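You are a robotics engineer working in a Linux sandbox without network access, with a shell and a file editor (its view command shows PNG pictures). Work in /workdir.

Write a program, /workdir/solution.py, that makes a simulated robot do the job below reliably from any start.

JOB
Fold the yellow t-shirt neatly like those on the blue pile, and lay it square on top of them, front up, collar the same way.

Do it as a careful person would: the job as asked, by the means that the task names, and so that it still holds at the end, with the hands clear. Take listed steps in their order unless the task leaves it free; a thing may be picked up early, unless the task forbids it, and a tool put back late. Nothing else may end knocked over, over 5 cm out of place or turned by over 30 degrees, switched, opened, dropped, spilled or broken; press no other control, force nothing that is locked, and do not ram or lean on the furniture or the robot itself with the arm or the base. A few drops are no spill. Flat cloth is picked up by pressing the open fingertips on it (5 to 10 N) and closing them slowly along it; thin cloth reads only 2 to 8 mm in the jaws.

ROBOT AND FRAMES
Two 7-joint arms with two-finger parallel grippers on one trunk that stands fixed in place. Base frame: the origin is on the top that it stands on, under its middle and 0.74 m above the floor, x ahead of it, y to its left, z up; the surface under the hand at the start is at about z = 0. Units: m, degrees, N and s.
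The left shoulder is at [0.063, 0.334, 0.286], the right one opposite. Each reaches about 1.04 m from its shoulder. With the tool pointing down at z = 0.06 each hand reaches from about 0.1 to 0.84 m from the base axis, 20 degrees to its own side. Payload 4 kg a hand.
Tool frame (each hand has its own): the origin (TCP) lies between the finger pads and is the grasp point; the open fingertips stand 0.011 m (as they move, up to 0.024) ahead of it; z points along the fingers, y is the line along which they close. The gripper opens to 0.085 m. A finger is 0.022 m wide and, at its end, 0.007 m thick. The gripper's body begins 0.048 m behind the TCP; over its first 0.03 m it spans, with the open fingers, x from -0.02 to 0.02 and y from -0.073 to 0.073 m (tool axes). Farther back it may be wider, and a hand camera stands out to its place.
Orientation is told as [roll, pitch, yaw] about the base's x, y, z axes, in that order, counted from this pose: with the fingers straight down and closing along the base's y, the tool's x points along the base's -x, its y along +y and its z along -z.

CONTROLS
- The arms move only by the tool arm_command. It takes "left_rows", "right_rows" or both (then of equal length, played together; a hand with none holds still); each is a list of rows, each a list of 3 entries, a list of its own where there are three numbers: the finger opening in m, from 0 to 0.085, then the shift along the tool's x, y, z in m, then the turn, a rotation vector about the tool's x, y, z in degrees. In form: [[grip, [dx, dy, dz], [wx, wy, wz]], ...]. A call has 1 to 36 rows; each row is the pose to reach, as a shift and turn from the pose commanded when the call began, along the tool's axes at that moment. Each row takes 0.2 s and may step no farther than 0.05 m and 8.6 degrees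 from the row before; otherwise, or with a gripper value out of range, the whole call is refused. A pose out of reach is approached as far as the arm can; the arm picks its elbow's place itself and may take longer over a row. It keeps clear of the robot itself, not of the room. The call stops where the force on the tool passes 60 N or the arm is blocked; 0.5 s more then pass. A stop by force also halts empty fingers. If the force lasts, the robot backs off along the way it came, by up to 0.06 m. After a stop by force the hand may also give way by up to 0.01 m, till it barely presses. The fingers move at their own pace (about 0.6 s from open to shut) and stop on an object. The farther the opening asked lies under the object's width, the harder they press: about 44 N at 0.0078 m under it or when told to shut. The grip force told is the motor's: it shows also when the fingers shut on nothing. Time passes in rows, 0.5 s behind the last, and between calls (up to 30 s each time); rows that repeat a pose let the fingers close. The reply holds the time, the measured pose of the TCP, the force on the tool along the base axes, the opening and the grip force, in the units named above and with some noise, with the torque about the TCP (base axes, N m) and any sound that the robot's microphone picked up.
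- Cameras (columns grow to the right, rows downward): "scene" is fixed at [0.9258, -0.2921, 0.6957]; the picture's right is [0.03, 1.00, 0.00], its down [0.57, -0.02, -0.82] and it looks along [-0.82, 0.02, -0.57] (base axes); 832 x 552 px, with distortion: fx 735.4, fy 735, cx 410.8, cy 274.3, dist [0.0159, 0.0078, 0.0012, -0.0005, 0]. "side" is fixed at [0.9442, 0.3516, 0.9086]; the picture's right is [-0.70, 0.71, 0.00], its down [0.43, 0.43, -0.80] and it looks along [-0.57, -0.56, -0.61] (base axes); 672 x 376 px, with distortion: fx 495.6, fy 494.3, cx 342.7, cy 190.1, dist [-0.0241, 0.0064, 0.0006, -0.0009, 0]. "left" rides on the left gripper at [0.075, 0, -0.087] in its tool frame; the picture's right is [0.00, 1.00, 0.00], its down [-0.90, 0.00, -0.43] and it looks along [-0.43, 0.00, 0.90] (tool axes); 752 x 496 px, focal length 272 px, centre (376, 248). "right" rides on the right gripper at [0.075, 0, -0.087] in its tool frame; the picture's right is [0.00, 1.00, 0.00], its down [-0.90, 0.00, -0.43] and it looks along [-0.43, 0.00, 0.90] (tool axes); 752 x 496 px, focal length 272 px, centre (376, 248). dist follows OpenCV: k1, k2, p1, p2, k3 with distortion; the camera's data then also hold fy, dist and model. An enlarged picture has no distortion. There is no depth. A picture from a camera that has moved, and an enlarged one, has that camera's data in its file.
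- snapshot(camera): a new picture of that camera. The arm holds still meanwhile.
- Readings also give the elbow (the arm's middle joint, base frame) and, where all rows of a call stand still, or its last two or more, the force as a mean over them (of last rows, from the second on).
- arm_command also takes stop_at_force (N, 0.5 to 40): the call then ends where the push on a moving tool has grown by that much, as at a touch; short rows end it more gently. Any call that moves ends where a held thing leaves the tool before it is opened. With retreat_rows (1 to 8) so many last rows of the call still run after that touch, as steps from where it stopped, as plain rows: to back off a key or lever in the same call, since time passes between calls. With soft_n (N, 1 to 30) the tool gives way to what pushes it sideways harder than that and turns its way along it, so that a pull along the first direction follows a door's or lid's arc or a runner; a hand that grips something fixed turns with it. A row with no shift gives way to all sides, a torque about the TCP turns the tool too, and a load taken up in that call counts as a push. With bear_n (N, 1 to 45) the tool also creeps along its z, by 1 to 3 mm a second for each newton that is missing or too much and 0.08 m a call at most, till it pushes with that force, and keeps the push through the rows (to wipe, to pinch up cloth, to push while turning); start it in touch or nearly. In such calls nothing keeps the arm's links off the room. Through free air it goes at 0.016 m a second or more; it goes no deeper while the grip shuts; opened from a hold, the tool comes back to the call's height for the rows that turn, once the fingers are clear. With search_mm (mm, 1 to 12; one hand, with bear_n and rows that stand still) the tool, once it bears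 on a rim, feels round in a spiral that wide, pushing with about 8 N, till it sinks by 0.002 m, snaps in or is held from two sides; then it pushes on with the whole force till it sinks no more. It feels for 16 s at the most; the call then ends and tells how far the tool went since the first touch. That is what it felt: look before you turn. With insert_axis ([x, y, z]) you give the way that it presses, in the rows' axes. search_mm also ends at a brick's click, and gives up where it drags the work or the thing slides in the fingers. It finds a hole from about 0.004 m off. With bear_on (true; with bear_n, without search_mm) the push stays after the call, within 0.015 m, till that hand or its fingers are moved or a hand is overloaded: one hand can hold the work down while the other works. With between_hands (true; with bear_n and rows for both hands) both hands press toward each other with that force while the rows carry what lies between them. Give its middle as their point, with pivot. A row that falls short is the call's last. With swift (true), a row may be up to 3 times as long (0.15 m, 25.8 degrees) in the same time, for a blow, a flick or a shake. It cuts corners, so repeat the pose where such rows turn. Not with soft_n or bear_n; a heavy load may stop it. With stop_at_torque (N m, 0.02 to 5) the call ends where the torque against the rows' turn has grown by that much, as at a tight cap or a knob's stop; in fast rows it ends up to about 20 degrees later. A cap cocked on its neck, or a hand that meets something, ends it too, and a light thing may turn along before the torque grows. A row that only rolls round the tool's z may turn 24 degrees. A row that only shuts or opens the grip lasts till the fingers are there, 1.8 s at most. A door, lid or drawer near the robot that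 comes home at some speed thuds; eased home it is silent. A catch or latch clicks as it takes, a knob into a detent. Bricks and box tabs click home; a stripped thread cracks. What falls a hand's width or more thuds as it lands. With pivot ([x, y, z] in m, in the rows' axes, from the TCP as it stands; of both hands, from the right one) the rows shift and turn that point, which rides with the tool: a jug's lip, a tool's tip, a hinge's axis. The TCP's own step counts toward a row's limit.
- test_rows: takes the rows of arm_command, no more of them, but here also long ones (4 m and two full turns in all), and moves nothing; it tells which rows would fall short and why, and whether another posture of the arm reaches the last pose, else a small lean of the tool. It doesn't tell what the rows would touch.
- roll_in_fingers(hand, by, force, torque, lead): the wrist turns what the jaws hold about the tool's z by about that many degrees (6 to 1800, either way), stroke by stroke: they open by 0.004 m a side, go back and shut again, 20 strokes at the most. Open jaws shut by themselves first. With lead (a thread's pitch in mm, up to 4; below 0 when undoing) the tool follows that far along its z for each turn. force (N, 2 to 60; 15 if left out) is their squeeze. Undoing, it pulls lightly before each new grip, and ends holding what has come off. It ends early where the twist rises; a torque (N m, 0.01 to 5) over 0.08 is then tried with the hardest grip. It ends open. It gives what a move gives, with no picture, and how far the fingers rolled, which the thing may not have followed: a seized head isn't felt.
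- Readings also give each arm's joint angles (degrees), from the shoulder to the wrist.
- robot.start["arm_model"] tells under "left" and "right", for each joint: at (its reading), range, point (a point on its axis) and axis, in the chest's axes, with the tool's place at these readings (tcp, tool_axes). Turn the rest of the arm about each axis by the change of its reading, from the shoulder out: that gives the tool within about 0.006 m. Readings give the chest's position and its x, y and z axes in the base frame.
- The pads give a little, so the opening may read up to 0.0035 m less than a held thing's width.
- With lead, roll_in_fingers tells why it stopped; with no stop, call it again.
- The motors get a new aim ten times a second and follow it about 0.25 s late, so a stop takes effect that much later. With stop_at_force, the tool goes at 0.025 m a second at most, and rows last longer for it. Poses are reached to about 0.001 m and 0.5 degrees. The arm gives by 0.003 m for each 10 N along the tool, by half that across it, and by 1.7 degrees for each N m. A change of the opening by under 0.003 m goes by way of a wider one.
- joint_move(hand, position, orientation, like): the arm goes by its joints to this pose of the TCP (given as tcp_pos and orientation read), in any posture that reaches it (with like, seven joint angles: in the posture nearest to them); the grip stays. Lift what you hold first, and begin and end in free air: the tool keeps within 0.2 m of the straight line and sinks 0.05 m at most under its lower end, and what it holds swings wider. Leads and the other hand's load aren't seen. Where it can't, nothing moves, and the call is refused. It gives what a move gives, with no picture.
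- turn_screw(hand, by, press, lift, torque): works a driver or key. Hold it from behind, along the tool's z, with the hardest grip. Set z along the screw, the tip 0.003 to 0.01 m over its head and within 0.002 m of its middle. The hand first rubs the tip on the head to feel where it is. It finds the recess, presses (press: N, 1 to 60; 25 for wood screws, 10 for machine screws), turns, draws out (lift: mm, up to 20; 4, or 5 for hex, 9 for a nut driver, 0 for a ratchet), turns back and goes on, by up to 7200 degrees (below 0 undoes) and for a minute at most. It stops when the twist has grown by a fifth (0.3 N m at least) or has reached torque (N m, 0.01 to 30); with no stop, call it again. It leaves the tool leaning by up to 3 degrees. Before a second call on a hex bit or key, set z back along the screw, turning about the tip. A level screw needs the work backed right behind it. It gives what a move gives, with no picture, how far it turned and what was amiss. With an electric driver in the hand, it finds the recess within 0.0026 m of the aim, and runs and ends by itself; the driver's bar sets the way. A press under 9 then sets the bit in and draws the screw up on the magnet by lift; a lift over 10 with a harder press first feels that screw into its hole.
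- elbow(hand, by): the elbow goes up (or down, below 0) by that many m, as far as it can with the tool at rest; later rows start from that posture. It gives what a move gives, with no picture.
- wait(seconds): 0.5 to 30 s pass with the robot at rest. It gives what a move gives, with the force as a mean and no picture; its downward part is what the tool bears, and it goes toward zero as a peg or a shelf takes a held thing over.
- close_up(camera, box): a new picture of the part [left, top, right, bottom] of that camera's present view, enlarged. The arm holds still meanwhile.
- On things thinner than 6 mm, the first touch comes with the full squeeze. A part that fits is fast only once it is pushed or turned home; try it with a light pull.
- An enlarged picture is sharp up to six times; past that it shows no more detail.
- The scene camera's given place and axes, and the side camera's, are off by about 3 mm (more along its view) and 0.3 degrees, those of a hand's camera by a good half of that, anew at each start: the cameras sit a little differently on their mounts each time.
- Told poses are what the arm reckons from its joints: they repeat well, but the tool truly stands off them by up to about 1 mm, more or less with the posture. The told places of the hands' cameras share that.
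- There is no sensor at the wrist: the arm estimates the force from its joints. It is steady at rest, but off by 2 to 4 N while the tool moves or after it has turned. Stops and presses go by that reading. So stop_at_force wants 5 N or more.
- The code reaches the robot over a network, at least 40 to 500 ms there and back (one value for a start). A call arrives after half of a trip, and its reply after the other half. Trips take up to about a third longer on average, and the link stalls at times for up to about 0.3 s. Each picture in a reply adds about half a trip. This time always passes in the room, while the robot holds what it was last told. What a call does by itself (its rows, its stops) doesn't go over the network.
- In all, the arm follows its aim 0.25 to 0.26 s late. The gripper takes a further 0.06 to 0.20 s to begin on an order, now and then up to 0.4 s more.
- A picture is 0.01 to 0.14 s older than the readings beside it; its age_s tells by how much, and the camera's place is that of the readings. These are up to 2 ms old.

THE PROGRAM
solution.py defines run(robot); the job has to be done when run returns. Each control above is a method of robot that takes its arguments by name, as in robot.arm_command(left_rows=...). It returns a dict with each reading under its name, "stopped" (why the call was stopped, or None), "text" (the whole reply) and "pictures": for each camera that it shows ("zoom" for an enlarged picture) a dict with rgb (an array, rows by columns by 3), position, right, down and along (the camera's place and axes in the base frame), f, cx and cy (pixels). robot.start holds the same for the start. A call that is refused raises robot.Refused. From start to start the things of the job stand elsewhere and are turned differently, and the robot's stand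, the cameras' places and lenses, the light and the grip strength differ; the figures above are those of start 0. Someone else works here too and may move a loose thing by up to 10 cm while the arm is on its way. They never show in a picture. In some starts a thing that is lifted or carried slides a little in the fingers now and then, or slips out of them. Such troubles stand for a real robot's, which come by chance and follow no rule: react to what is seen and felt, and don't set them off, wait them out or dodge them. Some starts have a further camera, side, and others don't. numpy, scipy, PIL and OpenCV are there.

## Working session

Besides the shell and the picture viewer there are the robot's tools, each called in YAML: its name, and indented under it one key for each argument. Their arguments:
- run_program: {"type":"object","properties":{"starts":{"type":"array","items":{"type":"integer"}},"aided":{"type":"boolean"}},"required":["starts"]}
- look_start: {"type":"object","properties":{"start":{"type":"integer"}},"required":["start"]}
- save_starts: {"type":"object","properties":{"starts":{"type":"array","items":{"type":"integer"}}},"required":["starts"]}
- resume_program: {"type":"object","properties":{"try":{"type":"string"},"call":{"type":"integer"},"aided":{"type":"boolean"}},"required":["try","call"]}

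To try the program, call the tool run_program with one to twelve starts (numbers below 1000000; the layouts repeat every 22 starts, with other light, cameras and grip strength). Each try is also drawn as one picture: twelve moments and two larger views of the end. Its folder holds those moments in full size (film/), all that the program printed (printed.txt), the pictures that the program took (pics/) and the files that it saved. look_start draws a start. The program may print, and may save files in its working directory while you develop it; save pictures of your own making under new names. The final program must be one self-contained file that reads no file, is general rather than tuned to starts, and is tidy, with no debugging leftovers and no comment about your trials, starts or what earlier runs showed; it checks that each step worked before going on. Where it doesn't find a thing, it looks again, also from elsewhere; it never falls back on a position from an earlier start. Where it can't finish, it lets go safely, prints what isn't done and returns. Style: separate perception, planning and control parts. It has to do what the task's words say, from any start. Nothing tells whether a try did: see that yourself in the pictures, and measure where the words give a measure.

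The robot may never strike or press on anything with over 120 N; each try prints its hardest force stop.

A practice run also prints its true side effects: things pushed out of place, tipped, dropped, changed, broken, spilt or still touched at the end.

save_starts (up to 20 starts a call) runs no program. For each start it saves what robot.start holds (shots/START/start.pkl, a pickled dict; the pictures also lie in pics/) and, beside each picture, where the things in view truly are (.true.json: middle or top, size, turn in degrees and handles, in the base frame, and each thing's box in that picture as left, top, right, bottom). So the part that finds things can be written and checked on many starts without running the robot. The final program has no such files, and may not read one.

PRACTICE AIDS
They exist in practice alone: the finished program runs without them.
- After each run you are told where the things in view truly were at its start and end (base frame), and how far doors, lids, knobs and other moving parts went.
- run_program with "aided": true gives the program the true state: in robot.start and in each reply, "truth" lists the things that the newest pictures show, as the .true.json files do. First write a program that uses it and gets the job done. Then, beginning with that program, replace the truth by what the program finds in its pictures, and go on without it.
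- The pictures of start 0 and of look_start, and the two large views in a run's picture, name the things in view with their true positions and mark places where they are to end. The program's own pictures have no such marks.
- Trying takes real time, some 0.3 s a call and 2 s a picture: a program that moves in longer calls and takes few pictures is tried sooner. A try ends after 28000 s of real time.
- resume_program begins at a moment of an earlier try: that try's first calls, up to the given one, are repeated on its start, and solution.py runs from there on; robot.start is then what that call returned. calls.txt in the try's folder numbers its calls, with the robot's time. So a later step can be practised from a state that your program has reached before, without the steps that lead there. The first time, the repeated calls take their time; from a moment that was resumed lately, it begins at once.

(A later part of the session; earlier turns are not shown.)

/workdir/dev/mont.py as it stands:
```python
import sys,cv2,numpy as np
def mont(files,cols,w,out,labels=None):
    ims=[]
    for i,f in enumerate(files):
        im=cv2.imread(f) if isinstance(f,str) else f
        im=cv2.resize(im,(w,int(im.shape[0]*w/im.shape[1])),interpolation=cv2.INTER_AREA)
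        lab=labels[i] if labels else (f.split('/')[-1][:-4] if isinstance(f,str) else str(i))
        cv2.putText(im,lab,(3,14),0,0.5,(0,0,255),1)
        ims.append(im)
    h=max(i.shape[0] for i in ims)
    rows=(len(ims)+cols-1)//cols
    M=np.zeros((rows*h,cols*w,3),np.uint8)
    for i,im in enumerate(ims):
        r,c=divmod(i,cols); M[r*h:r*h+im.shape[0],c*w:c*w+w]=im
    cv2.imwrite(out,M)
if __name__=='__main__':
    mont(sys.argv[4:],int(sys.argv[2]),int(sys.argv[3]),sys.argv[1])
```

View /workdir/runs/003_start0/film.png

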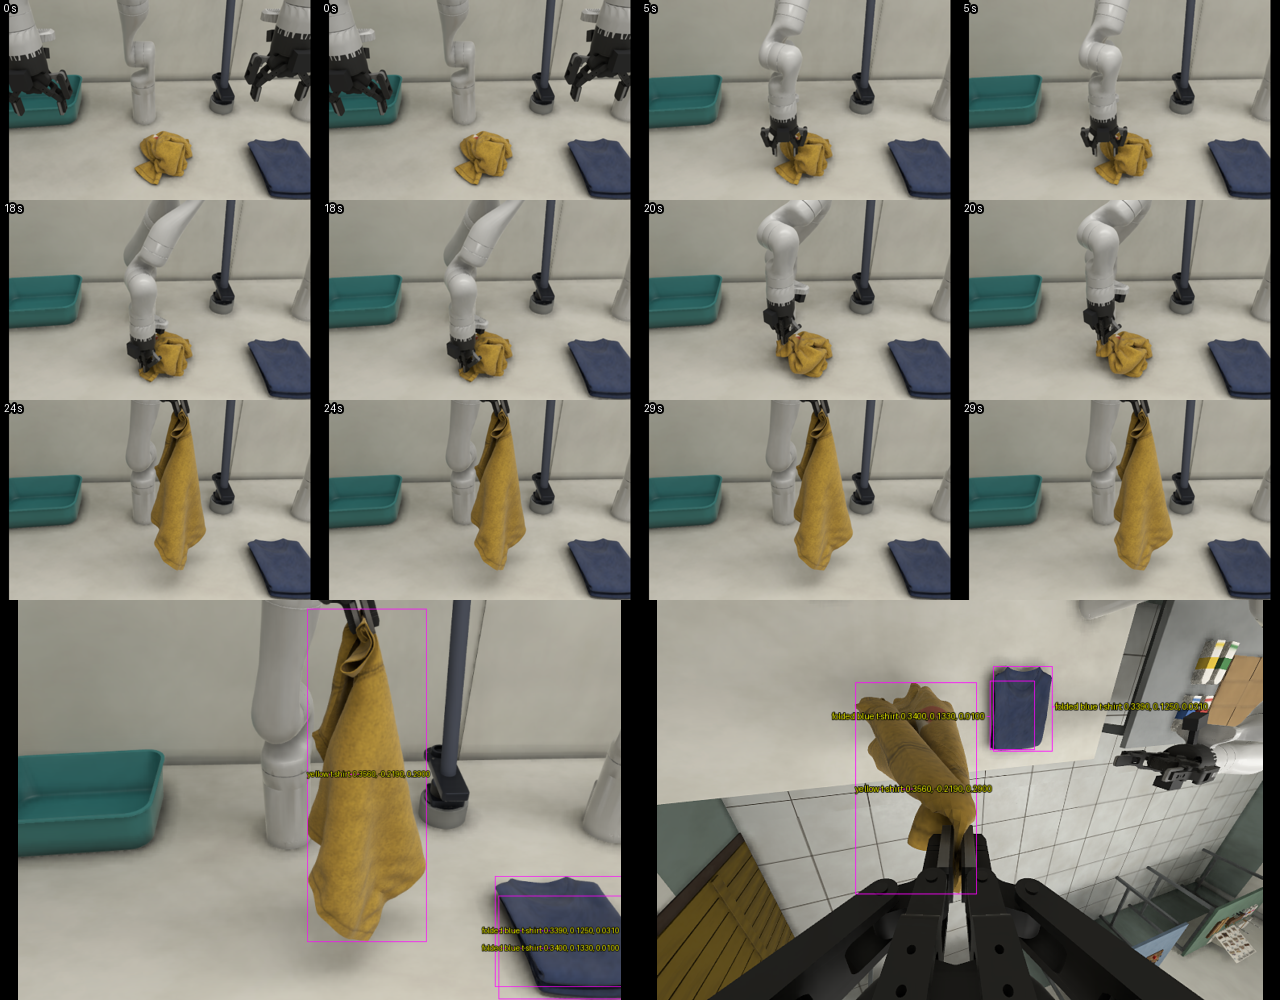

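```bash
cd /workdir && P=runs/003_start0/pics; python3 dev/mont.py dev/m.png 2 752 $P/002_right.png $P/003_left.png $P/004_zoom.png $P/005_zoom.png $P/010_right.png $P/013_right.png $P/019_side.png $P/022_left.png; cat $P/004_zoom.json; python3 -c "
import cv2;print(cv2.imread('$P/004_zoom.png').shape)
import mujoco;print(mujoco.__version__)"; lscpu | head -30
```

```text
{"position": [0.2999, -0.2607, 0.4117], "right": [-0.0013, 1.0, 0.0036], "down": [1.0, 0.0013, 0.0017], "along": [0.0017, 0.0036, -1.0], "f": 612.4, "cx": 376.0, "cy": 311.1, "age_s": 0.108}(496, 752, 3)
3.10.0bash: lscpu: command not found
```

View /workdir/dev/m.png

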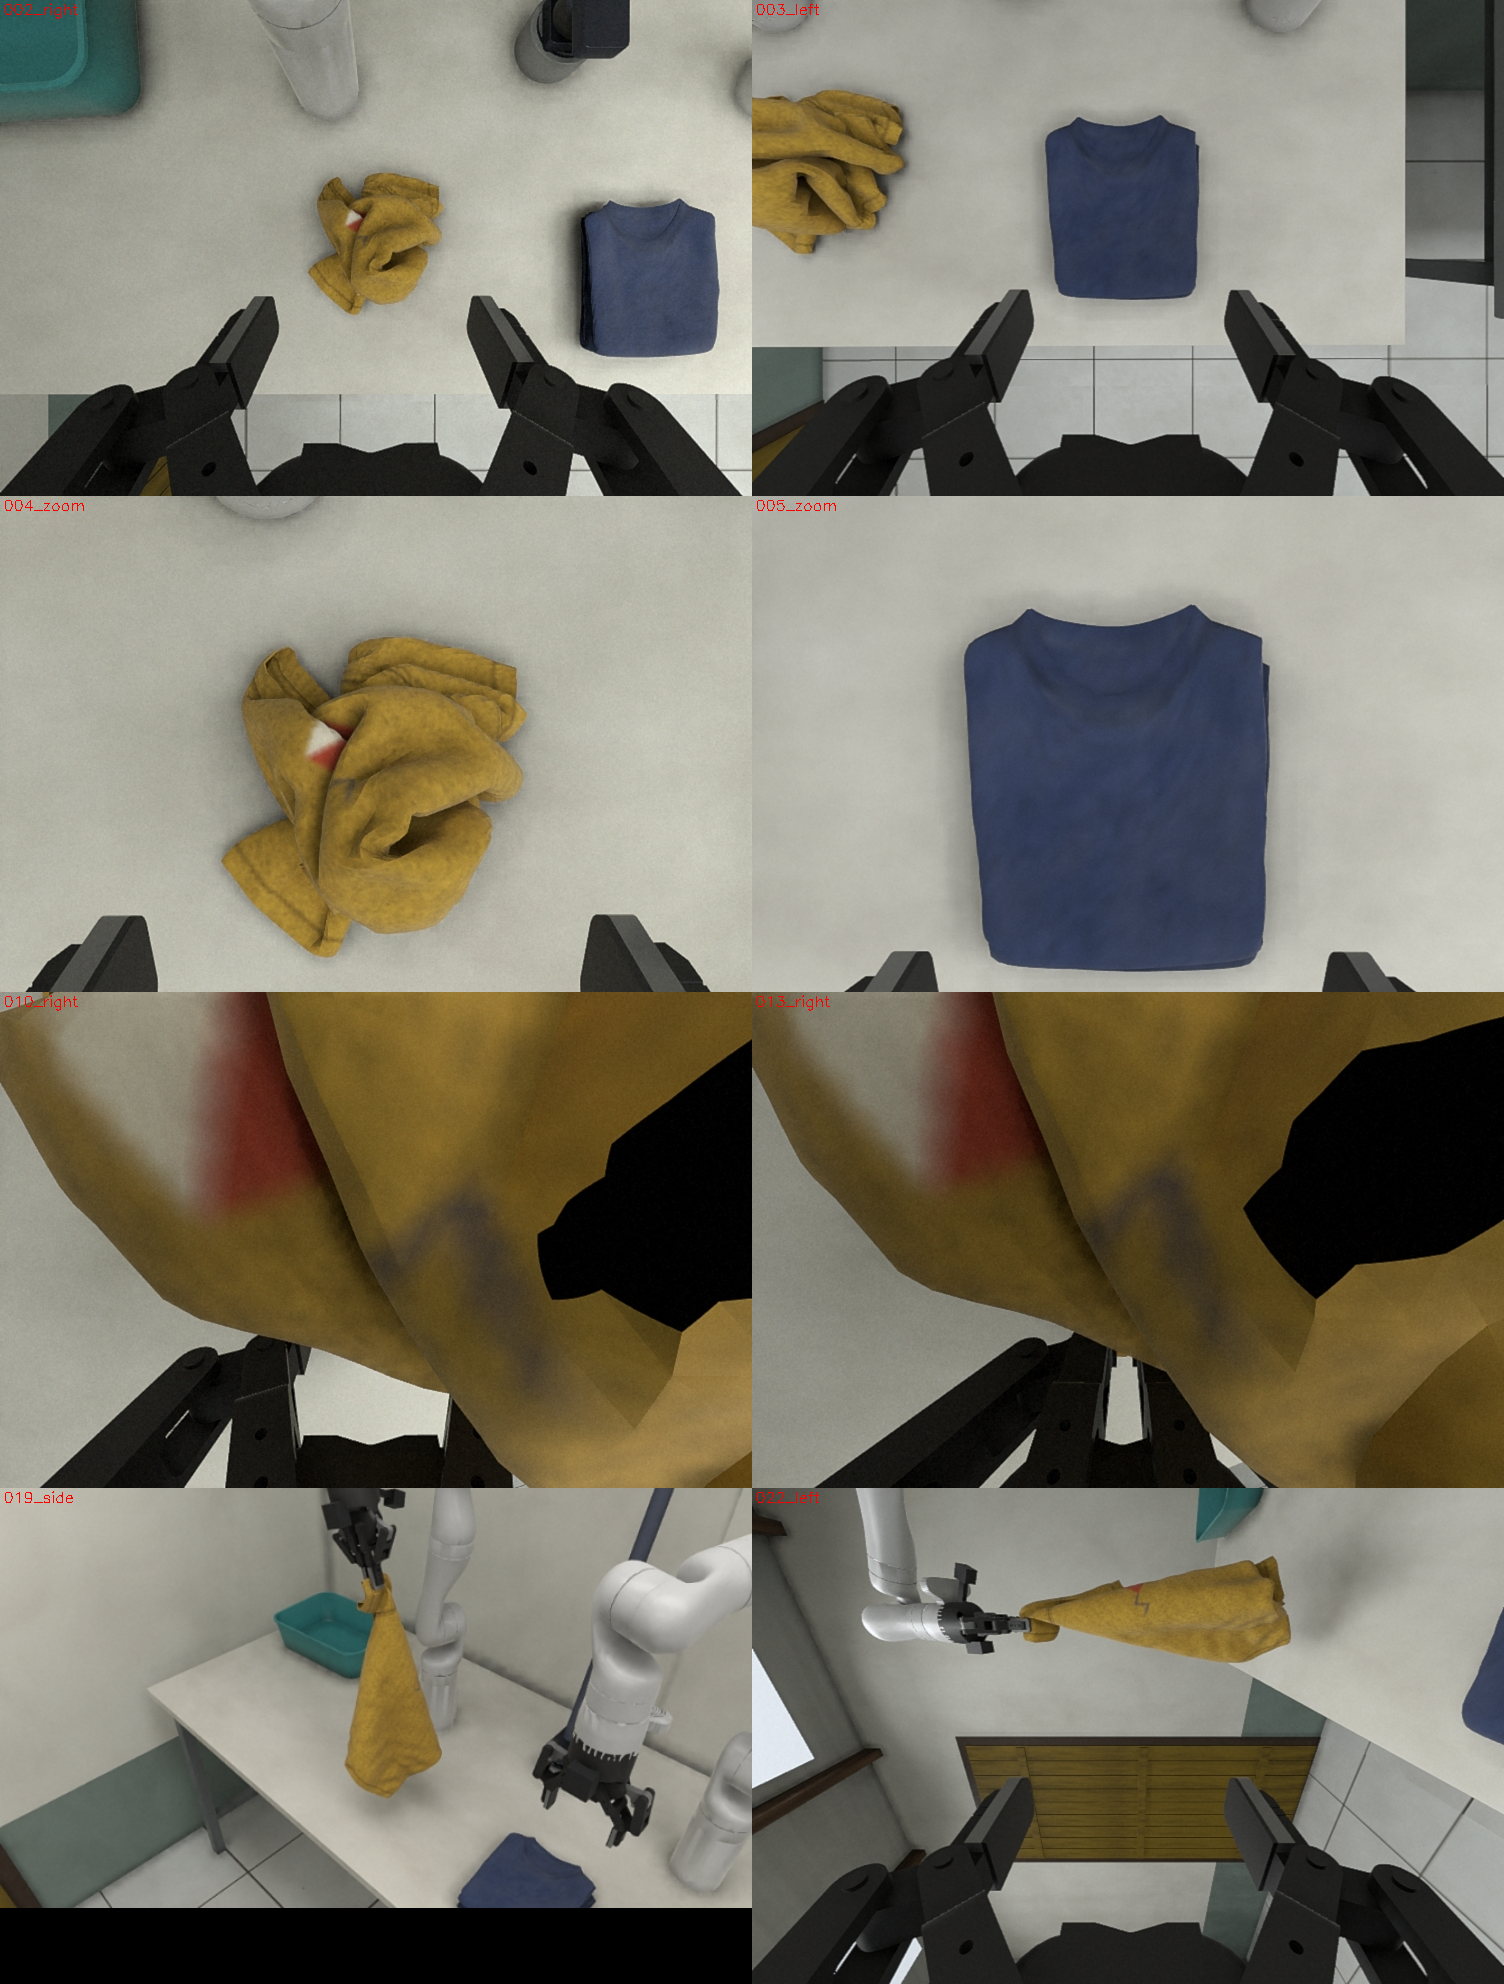

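run_program:
  starts: [0,1,3,5]
  aided: true

```text
start 0: the program ran to its end; ended at 19 s after 10 calls; force stops 0; side effects: te shirt is still touched; picture: runs/004_start0/film.png
truly, at the start (base frame, m): yellow t-shirt middle [0.286, -0.252, 0.035], its own corners (two of the hem, then the upper outer ends) [[0.33, -0.236, 0.003], [0.288, -0.239, 0.001], [0.225, -0.192, 0.001], [0.328, -0.347, 0.001]], the middle of its top edge [0.237, -0.278, 0.007], 21% lying open; folded blue t-shirt middle [0.339, 0.125, 0.031], turned 91.0 degrees; folded blue t-shirt middle [0.34, 0.133, 0.01], turned 89.0 degrees
truly, at the end (base frame, m): yellow t-shirt middle [0.343, -0.411, 0.017], its own corners (two of the hem, then the upper outer ends) [[0.322, -0.381, 0.008], [0.352, -0.309, 0.001], [0.326, -0.216, 0.001], [0.33, -0.637, 0.038]], the middle of its top edge [0.313, -0.444, 0.023], 39% lying open; teal basin middle [0.0, -0.77, 0.05], turned 94.0 degrees; folded blue t-shirt middle [0.339, 0.125, 0.031], turned 91.0 degrees; folded blue t-shirt middle [0.34, 0.133, 0.01], turned 89.0 degrees
.0]", "right joints allow a turn about the tool's z of: [230.0, -310.0]"]
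[down] t=4.2 wall=24 stop=None
    l [0.3502, 0.1499, 0.3803] [0.0, 0.1, 89.7] F [0.7, -1.2, 1.9] gap 0.0853 0.1 q [77.8, 3.7, 50.4, 90.4, -2.9, 87.1, 63.0] err 0.000
    r [0.3405, -0.3334, 0.0235] [-0.5, 0.1, 138.0] F [2.2, 4.4, 8.8] gap 0.0456 1.4 q [-9.1, 32.7, -10.3, 137.5, 28.3, 11.1, -69.4] err 0.002
     ["right joints allow a turn about the tool's z of: [210.0, -300.0]"]
[close] t=7.3 wall=100 stop=None
    l [0.3502, 0.1499, 0.3803] [0.0, 0.1, 89.7] F [0.4, -1.5, 2.2] gap 0.0853 0.1 q [77.8, 3.7, 50.4, 90.4, -2.9, 87.1, 63.0] err 0.000
    r [0.341, -0.3338, 0.0264] [-0.3, 0.3, 137.9] F [2.0, 5.6, 10.8] gap 0.0044 38.8 q [-8.8, 32.2, -10.3, 137.4, 28.0, 11.8, -69.5] err 0.003
     ["right joints allow a turn about the tool's z of: [210.0, -300.0]"]
[lift] t=11.0 wall=200 stop=None
    l [0.3503, 0.1499, 0.3803] [0.0, 0.1, 89.7] F [0.1, -2.2, 2.0] gap 0.0853 0.2 q [77.8, 3.7, 50.4, 90.4, -2.9, 87.2, 63.0] err 0.000
    r [0.3303, -0.1199, 0.4994] [-0.1, 0.0, 90.1] F [2.1, 1.7, 0.0] gap 0.0044 37.7 q [0.0, 10.3, -49.6, 63.1, 8.4, 109.9, -136.2] err 0.001
     ["right joints allow a turn about the tool's z of: [40.0, -330.0]"]
   truth [{'centre': [0.334, -0.083, 0.234], 'corners': [[0.236, -0.113, 0.142], [0.298, -0.164, 0.066], [0.429, -0.065, 0.1], [0.384, 0.015, 0.084]], 'top_z': 0.492, 'own_corners': [[0.315, -0.116, 0.157], [0.327, -0.121, 0.011], [0.322, -0.021, 0.047], [0.33, -0.115, 0.48]], 'lies_open': 0.14, 'neck': [0.303, -0.091, 0.258]}]
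[lay] t=18.3 wall=380 stop=None
    l [0.3317, -0.1925, 0.3093] [-0.1, -12.6, 89.8] F [-1.0, -1.3, 0.6] gap 0.0853 0.0 q [66.4, 55.6, 7.8, 18.1, -0.3, 117.6, 28.7] err 0.058
    r [0.3301, -0.642, 0.058] [-0.1, -0.1, 90.0] F [1.4, 4.4, 1.2] gap 0.0044 37.9 q [-57.1, 35.7, -10.9, 111.6, 11.1, 33.7, -51.1] err 0.020
     ['left hand out of reach, approached as far as the arm can: row 20 (row 20: joint 6 at its end (1 is at the shoulder); short by 0.013 m and 1.0 degrees)', "left joints allow a turn about the tool's z of: [150.0, -210.0]", "right joints allow a turn about the tool's z of: [190.0, -280.0]"]
   truth [{'centre': [0.343, -0.411, 0.017], 'corners': [[0.331, -0.661, 0.048], [0.336, -0.658, 0.033], [0.446, -0.258, 0.02], [0.302, -0.198, 0.003]], 'top_z': 0.051, 'own_corners': [[0.322, -0.381, 0.008], [0.352, -0.309, 0.001], [0.326, -0.216, 0.001], [0.33, -0.637, 0.038]], 'lies_open': 0.39, 'neck': [0.313, -0.444, 0.023]}]

start 1: the program ran to its end; ended at 19 s after 10 calls; force stops 0; side effects: te shirt is still touched; picture: runs/004_start1/film.png
truly, at the start (base frame, m): yellow t-shirt middle [0.3, -0.295, 0.035], its own corners (two of the hem, then the upper outer ends) [[0.346, -0.298, 0.003], [0.307, -0.284, 0.001], [0.269, -0.215, 0.001], [0.3, -0.4, 0.001]], the middle of its top edge [0.245, -0.299, 0.007], 21% lying open; folded blue t-shirt middle [0.289, 0.125, 0.031], turned 91.0 degrees; folded blue t-shirt middle [0.29, 0.133, 0.01], turned 89.0 degrees
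truly, at the end (base frame, m): yellow t-shirt middle [0.328, -0.439, 0.019], its own corners (two of the hem, then the upper outer ends) [[0.32, -0.403, 0.005], [0.288, -0.324, 0.002], [0.301, -0.239, 0.001], [0.33, -0.602, 0.054]], the middle of its top edge [0.336, -0.44, 0.026], 32% lying open; folded blue t-shirt middle [0.289, 0.125, 0.031], turned 91.0 degrees; teal basin middle [-0.05, -0.77, 0.05], turned 94.0 degrees; folded blue t-shirt middle [0.29, 0.133, 0.01], turned 89.0 degrees
, "right joints allow a turn about the tool's z of: [310.0, -240.0]"]
[down] t=4.9 wall=34 stop=None
    l [0.3497, 0.1496, 0.3803] [-0.2, -0.1, 89.9] F [0.6, 3.9, -0.7] gap 0.0851 0.1 q [103.6, 8.7, 84.1, 90.9, -8.5, 88.0, 70.8] err 0.001
    r [0.3145, -0.3924, 0.0238] [-0.4, 0.1, -155.9] F [1.7, 0.8, 12.3] gap 0.046 1.7 q [-38.9, 36.7, -33.1, 139.7, 66.6, 20.5, -29.9] err 0.003
     ["right joints allow a turn about the tool's z of: [290.0, -220.0]"]
[close] t=7.0 wall=85 stop=None
    l [0.3496, 0.1497, 0.3803] [-0.2, -0.1, 89.9] F [0.6, 4.0, -0.8] gap 0.0851 0.1 q [103.6, 8.7, 84.1, 90.9, -8.5, 88.1, 70.8] err 0.001
    r [0.3146, -0.3917, 0.0263] [-0.3, 0.2, -155.9] F [0.1, 3.3, 17.0] gap 0.0039 35.5 q [-39.4, 36.4, -33.9, 139.7, 65.6, 20.9, -29.0] err 0.003
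     ["right joints allow a turn about the tool's z of: [290.0, -220.0]"]
[lift] t=11.7 wall=226 stop=None
    l [0.3497, 0.1496, 0.3802] [-0.2, -0.1, 89.9] F [0.3, 4.8, -0.7] gap 0.0851 0.1 q [103.5, 8.8, 84.0, 90.9, -8.5, 88.1, 70.8] err 0.001
    r [0.3299, -0.1201, 0.5] [-0.1, 0.1, 90.1] F [2.0, 1.2, 4.5] gap 0.0037 34.6 q [-107.9, -9.4, -130.9, 63.2, -7.4, 110.4, -115.9] err 0.000
     ["right joints allow a turn about the tool's z of: [60.0, -290.0]"]
   truth [{'centre': [0.329, -0.132, 0.236], 'corners': [[0.242, -0.15, 0.087], [0.399, -0.188, 0.1], [0.406, -0.099, 0.076], [0.266, -0.079, 0.149]], 'top_z': 0.498, 'own_corners': [[0.297, -0.152, 0.171], [0.278, -0.159, 0.022], [0.34, -0.085, 0.042], [0.33, -0.097, 0.489]], 'lies_open': 0.13, 'neck': [0.316, -0.142, 0.248]}]
[lay] t=18.1 wall=390 stop=None
    l [0.336, -0.1309, 0.3238] [0.0, -10.5, 90.0] F [-0.8, 3.1, -2.0] gap 0.0851 0.0 q [83.3, 47.9, 64.3, 47.2, -34.9, 109.4, 51.7] err 0.122
    r [0.3293, -0.6252, 0.0653] [0.0, 0.2, 89.9] F [0.8, 1.8, 3.3] gap 0.0037 34.3 q [-72.7, 39.0, -36.4, 113.3, 36.3, 39.4, -76.8] err 0.038
     ['left hand out of reach, approached as far as the arm can: row 19 (row 19: the arm would meet the other arm; short by 0.031 m and 1.0 degrees)', "left joints allow a turn about the tool's z of: [140.0, -230.0]", "right joints allow a turn about the tool's z of: [200.0, -280.0]"]
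   truth [{'centre': [0.328, -0.439, 0.019], 'corners': [[0.297, -0.634, 0.016], [0.333, -0.653, 0.037], [0.438, -0.324, 0.01], [0.294, -0.225, 0.005]], 'top_z': 0.063, 'own_corners': [[0.32, -0.403, 0.005], [0.288, -0.324, 0.002], [0.301, -0.239, 0.001], [0.33, -0.602, 0.054]], 'lies_open': 0.32, 'neck': [0.336, -0.44, 0.026]}]

start 3: the program ran to its end; ended at 23 s after 10 calls; force stops 0; side effects: te shirt is still touched; picture: runs/004_start3/film.png
truly, at the start (base frame, m): yellow t-shirt middle [0.292, -0.099, 0.035], its own corners (two of the hem, then the upper outer ends) [[0.334, -0.079, 0.003], [0.293, -0.086, 0.001], [0.225, -0.046, 0.001], [0.344, -0.19, 0.001]], the middle of its top edge [0.246, -0.13, 0.007], 21% lying open; folded blue t-shirt middle [0.289, 0.275, 0.031], turned 91.0 degrees
truly, at the end (base frame, m): yellow t-shirt middle [0.325, -0.431, 0.015], its own corners (two of the hem, then the upper outer ends) [[0.387, -0.35, 0.008], [0.39, -0.249, 0.003], [0.303, -0.301, 0.001], [0.334, -0.643, 0.027]], the middle of its top edge [0.377, -0.464, 0.002], 38% lying open; teal basin middle [-0.05, -0.62, 0.05], turned 94.0 degrees
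0.0]", "right joints allow a turn about the tool's z of: [180.0, -310.0]"]
[down] t=4.2 wall=25 stop=None
    l [0.3503, 0.1504, 0.3801] [0.0, 0.1, 89.9] F [3.9, -2.6, -1.8] gap 0.0853 0.0 q [44.3, 3.4, 14.0, 89.6, -0.9, 87.0, 59.7] err 0.001
    r [0.3547, -0.176, 0.0237] [-0.2, 0.0, 143.7] F [-0.7, -2.8, 4.6] gap 0.0453 1.3 q [28.4, 34.3, 1.6, 128.3, -3.4, 17.2, -60.2] err 0.002
     ["right joints allow a turn about the tool's z of: [180.0, -310.0]"]
[close] t=11.3 wall=196 stop=None
    l [0.3503, 0.1504, 0.3801] [0.0, 0.1, 89.9] F [5.2, -2.0, -1.8] gap 0.0853 0.1 q [44.3, 3.4, 13.9, 89.6, -0.9, 87.0, 59.7] err 0.001
    r [0.3564, -0.1749, 0.0263] [-0.3, 0.0, 143.7] F [-0.1, -1.0, 5.4] gap 0.0068 2.9 q [28.4, 34.0, 1.6, 127.9, -3.5, 17.8, -60.1] err 0.004
     ["right joints allow a turn about the tool's z of: [180.0, -310.0]"]
[lift] t=16.2 wall=334 stop=None
    l [0.3503, 0.1503, 0.38] [0.0, 0.1, 89.9] F [5.3, -2.4, -1.3] gap 0.0853 0.1 q [44.3, 3.4, 13.9, 89.6, -0.9, 87.0, 59.7] err 0.000
    r [0.3301, -0.12, 0.5001] [0.0, -0.1, -90.1] F [-1.0, -2.5, -2.2] gap 0.004 29.7 q [30.0, 6.6, -9.4, 63.8, 1.2, 109.7, 51.0] err 0.000
     ["right joints allow a turn about the tool's z of: [230.0, -120.0]"]
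   truth [{'centre': [0.321, -0.138, 0.23], 'corners': [[0.234, -0.202, 0.075], [0.329, -0.203, 0.071], [0.39, -0.096, 0.313], [0.3, -0.033, 0.136]], 'top_z': 0.494, 'own_corners': [[0.366, -0.097, 0.159], [0.353, -0.125, 0.015], [0.316, -0.19, 0.037], [0.334, -0.122, 0.469]], 'lies_open': 0.12, 'neck': [0.376, -0.101, 0.262]}]
[lay] t=22.0 wall=500 stop=None
    l [0.3317, -0.1929, 0.3093] [-0.2, -12.3, 90.1] F [3.5, -3.1, -2.2] gap 0.0853 0.1 q [66.3, 55.2, 7.2, 18.9, 0.1, 117.0, 28.3] err 0.058
    r [0.3302, -0.6419, 0.0581] [0.0, 0.0, -90.3] F [-0.5, -2.5, -0.4] gap 0.004 30.1 q [-38.1, 35.3, 15.9, 112.4, -16.2, 34.4, 154.4] err 0.020
     ['left hand out of reach, approached as far as the arm can: row 20 (row 20: joint 6 at its end (1 is at the shoulder); short by 0.013 m and 1.0 degrees)', "left joints allow a turn about the tool's z of: [150.0, -210.0]", "right joints allow a turn about the tool's z of: [330.0, -100.0]"]
   truth [{'centre': [0.325, -0.431, 0.015], 'corners': [[0.23, -0.302, 0.01], [0.315, -0.659, 0.034], [0.367, -0.631, 0.021], [0.399, -0.247, 0.022]], 'top_z': 0.052, 'own_corners': [[0.387, -0.35, 0.008], [0.39, -0.249, 0.003], [0.303, -0.301, 0.001], [0.334, -0.644, 0.027]], 'lies_open': 0.38, 'neck': [0.377, -0.464, 0.002]}]

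start 5: the program ran to its end; ended at 19 s after 10 calls; force stops 0; side effects: te shirt is still touched; picture: runs/004_start5/film.png
truly, at the start (base frame, m): yellow t-shirt middle [0.334, -0.189, 0.035], its own corners (two of the hem, then the upper outer ends) [[0.378, -0.202, 0.003], [0.343, -0.18, 0.001], [0.32, -0.105, 0.001], [0.312, -0.291, 0.001]], the middle of its top edge [0.279, -0.181, 0.007], 20% lying open; folded blue t-shirt middle [0.339, 0.225, 0.031], turned 91.0 degrees; folded blue t-shirt middle [0.34, 0.233, 0.01], turned 89.0 degrees
truly, at the end (base frame, m): yellow t-shirt middle [0.324, -0.403, 0.016], its own corners (two of the hem, then the upper outer ends) [[0.329, -0.407, 0.002], [0.35, -0.162, 0.002], [0.323, -0.306, 0.001], [0.331, -0.658, 0.031]], the middle of its top edge [0.318, -0.419, 0.002], 47% lying open; teal basin middle [0.0, -0.67, 0.05], turned 94.0 degrees
ts allow a turn about the tool's z of: [270.0, -270.0]"]
[down] t=4.8 wall=37 stop=None
    l [0.3505, 0.1503, 0.3795] [-0.2, -0.1, 89.7] F [-1.1, -0.8, 1.3] gap 0.0852 0.0 q [78.1, 3.7, 50.5, 90.6, -2.7, 87.0, 62.8] err 0.001
    r [0.3284, -0.2863, 0.024] [-0.3, 0.1, -168.3] F [-1.0, 0.8, 6.1] gap 0.0461 1.6 q [0.2, 32.5, -11.2, 138.7, 31.9, 10.7, -29.4] err 0.003
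     ["right joints allow a turn about the tool's z of: [250.0, -250.0]"]
[close] t=8.3 wall=130 stop=None
    l [0.3504, 0.1503, 0.3795] [-0.2, -0.1, 89.7] F [-1.2, -0.5, 0.7] gap 0.0852 0.0 q [78.1, 3.7, 50.5, 90.6, -2.7, 87.0, 62.8] err 0.001
    r [0.3292, -0.2861, 0.0265] [-0.3, 0.0, -167.9] F [-1.7, 3.2, 4.7] gap 0.0036 31.4 q [-0.6, 32.1, -12.2, 138.4, 31.7, 11.8, -28.8] err 0.003
     ["right joints allow a turn about the tool's z of: [250.0, -250.0]"]
[lift] t=11.9 wall=227 stop=None
    l [0.3505, 0.1502, 0.3796] [-0.2, -0.2, 89.7] F [-1.2, -0.2, 0.7] gap 0.0852 0.1 q [78.1, 3.7, 50.5, 90.6, -2.6, 87.0, 62.8] err 0.001
    r [0.3302, -0.1204, 0.5001] [0.0, -0.1, -90.2] F [-1.4, 0.4, -4.6] gap 0.0036 30.8 q [-3.9, 11.6, -56.2, 62.8, 10.4, 110.4, 41.6] err 0.000
     ["right joints allow a turn about the tool's z of: [220.0, -150.0]"]
   truth [{'centre': [0.327, -0.082, 0.234], 'corners': [[0.255, -0.096, 0.047], [0.357, -0.158, 0.15], [0.418, -0.075, 0.07], [0.29, 0.025, 0.112]], 'top_z': 0.494, 'own_corners': [[0.354, -0.096, 0.169], [0.382, -0.046, 0.023], [0.287, -0.109, 0.033], [0.331, -0.137, 0.474]], 'lies_open': 0.14, 'neck': [0.337, -0.104, 0.239]}]
[lay] t=18.6 wall=376 stop=None
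    l [0.3323, -0.1924, 0.3101] [-0.2, -12.3, 89.8] F [-1.9, -0.8, -0.1] gap 0.0852 0.1 q [66.3, 55.1, 7.1, 18.8, 0.2, 117.0, 28.6] err 0.059
    r [0.33, -0.6422, 0.0572] [0.0, 0.0, -90.2] F [-0.7, 2.1, -3.7] gap 0.0036 30.7 q [-61.6, 36.6, -17.5, 111.5, 18.5, 34.5, 121.7] err 0.019
     ['left hand out of reach, approached as far as the arm can: row 20 (row 20: joint 6 at its end (1 is at the shoulder); short by 0.013 m and 1.0 degrees)', "left joints allow a turn about the tool's z of: [150.0, -210.0]", "right joints allow a turn about the tool's z of: [360.0, -100.0]"]
   truth [{'centre': [0.324, -0.403, 0.016], 'corners': [[0.231, -0.264, 0.007], [0.333, -0.665, 0.037], [0.333, -0.665, 0.037], [0.35, -0.162, 0.002]], 'top_z': 0.053, 'own_corners': [[0.329, -0.407, 0.002], [0.35, -0.162, 0.002], [0.323, -0.306, 0.001], [0.331, -0.658, 0.031]], 'lies_open': 0.47, 'neck': [0.318, -0.419, 0.002]}]
```

```bash
cd /workdir; ls runs
```

```text
003_start0
004_start0
004_start1
004_start3
004_start5
```

```bash
cd /workdir && ls runs/004_start0/pics; F=""; for s in 0 1 3 5; do P=runs/004_start$s/pics; F="$F $P/005_right.png $P/010_zoom.png $P/009_scene.png"; done; python3 dev/mont.py dev/m.png 3 640 $F
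```

```text
000_left.json
000_left.png
000_right.json
000_right.png
000_scene.json
000_scene.png
000_side.json
000_side.png
006_right.json
006_right.png
007_left.json
007_left.png
010_left.json
010_left.png
011_scene.json
011_scene.png
012_zoom.json
012_zoom.png[ WARN:0@0.007] global loadsave.cpp:275 findDecoder imread_('runs/004_start0/pics/005_right.png'): can't open/read file: check file path/integrity
Traceback (most recent call last):
  File "/workdir/dev/mont.py", line 17, in <module>
    mont(sys.argv[4:],int(sys.argv[2]),int(sys.argv[3]),sys.argv[1])
    ~~~~^^^^^^^^^^^^^^^^^^^^^^^^^^^^^^^^^^^^^^^^^^^^^^^^^^^^^^^^^^^^
  File "/workdir/dev/mont.py", line 6, in mont
    im=cv2.resize(im,(w,int(im.shape[0]*w/im.shape[1])),interpolation=cv2.INTER_AREA)
                            ^^^^^^^^
AttributeError: 'NoneType' object has no attribute 'shape'
```

View /workdir/dev/m.png

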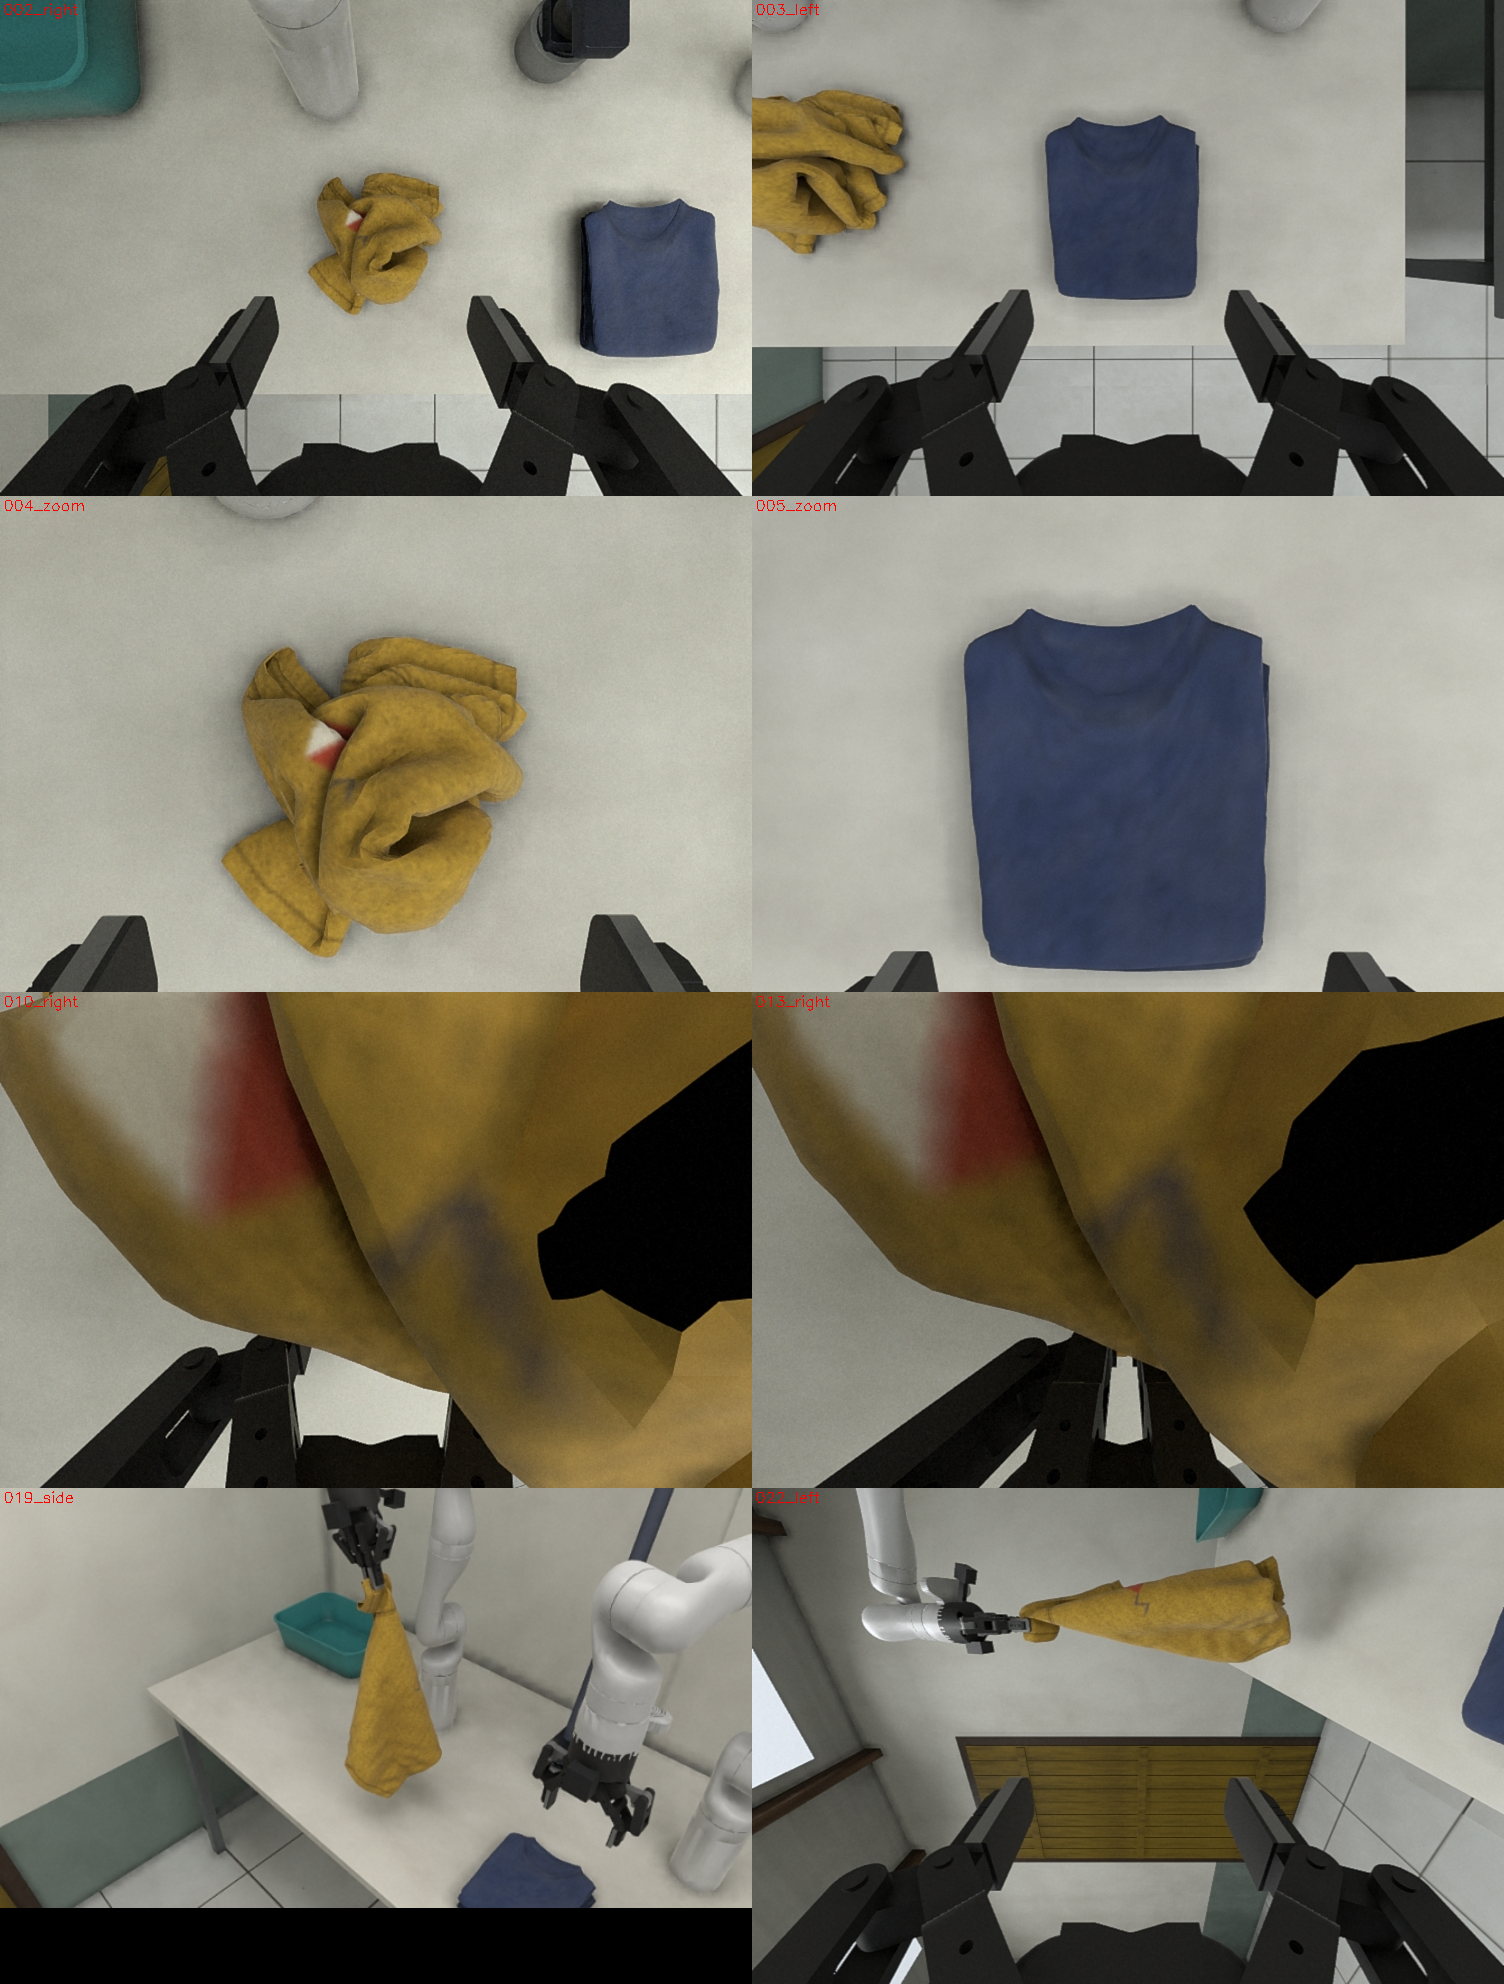

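```bash
cd /workdir && F=""; for s in 0 1 3 5; do P=runs/004_start$s/pics; F="$F $P/006_right.png $P/012_zoom.png $P/011_scene.png"; done; python3 dev/mont.py dev/m.png 3 560 $F
```

```text
[ WARN:0@0.055] global loadsave.cpp:275 findDecoder imread_('runs/004_start1/pics/012_zoom.png'): can't open/read file: check file path/integrity
Traceback (most recent call last):
  File "/workdir/dev/mont.py", line 17, in <module>
    mont(sys.argv[4:],int(sys.argv[2]),int(sys.argv[3]),sys.argv[1])
    ~~~~^^^^^^^^^^^^^^^^^^^^^^^^^^^^^^^^^^^^^^^^^^^^^^^^^^^^^^^^^^^^
  File "/workdir/dev/mont.py", line 6, in mont
    im=cv2.resize(im,(w,int(im.shape[0]*w/im.shape[1])),interpolation=cv2.INTER_AREA)
                            ^^^^^^^^
AttributeError: 'NoneType' object has no attribute 'shape'
```

View /workdir/dev/m.png

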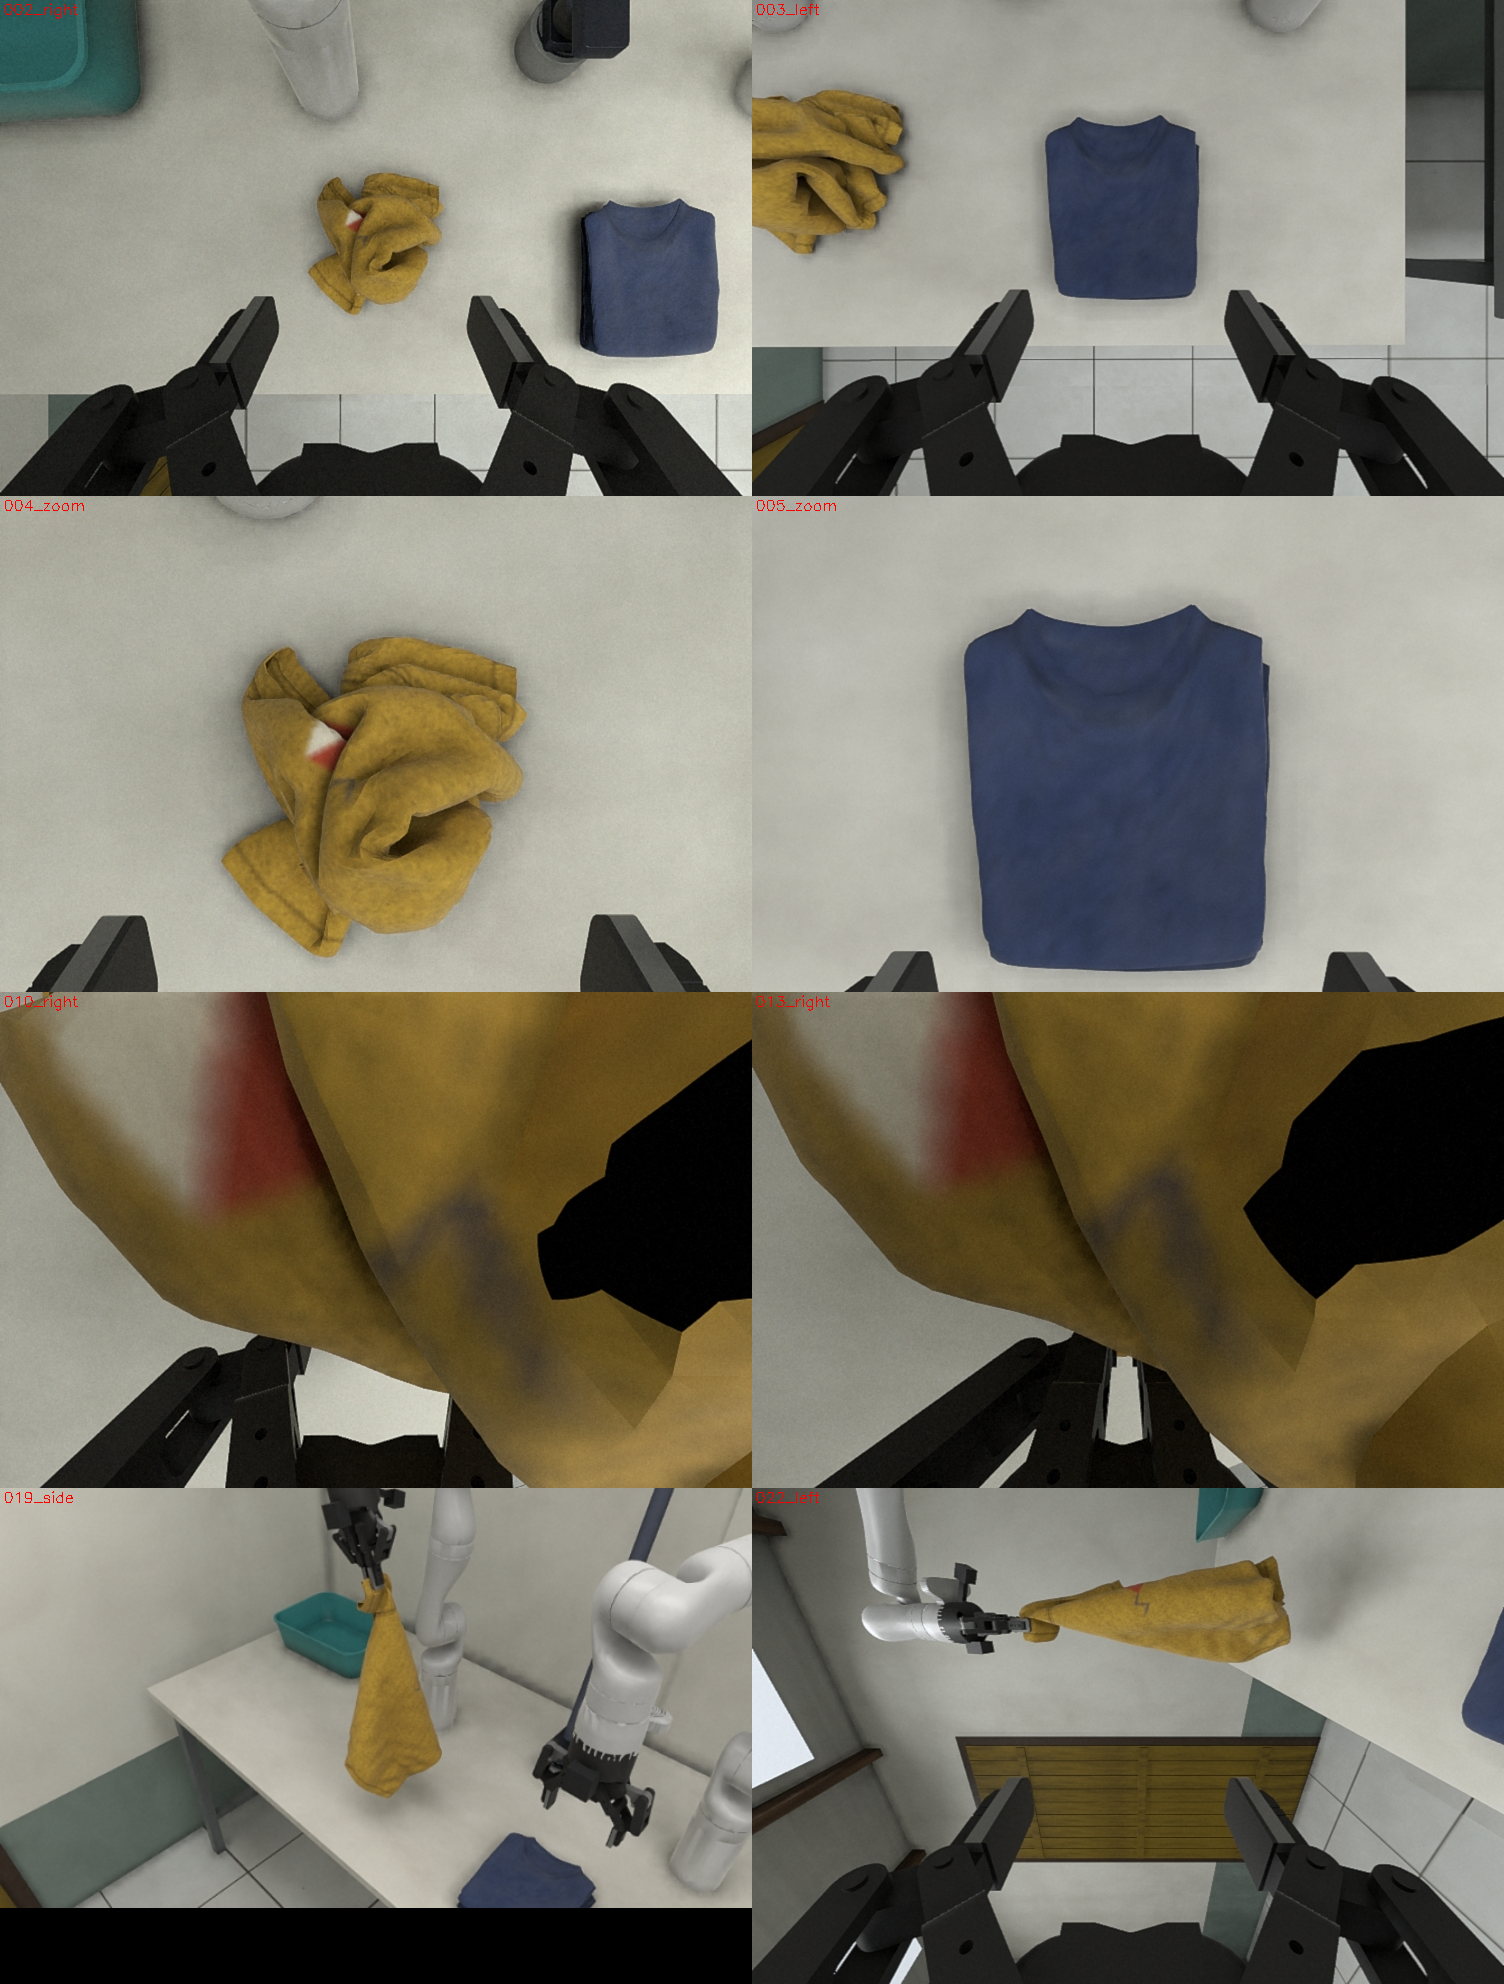

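```bash
cd /workdir && rm dev/m.png; F=""; for s in 0 1 3 5; do P=runs/004_start$s/pics; F="$F $P/006_right.png $(ls $P/*_zoom.png) $(ls $P/*_scene.png|tail -1)"; done; python3 dev/mont.py dev/m.png 3 560 $F && echo ok
```

```text
ok
```

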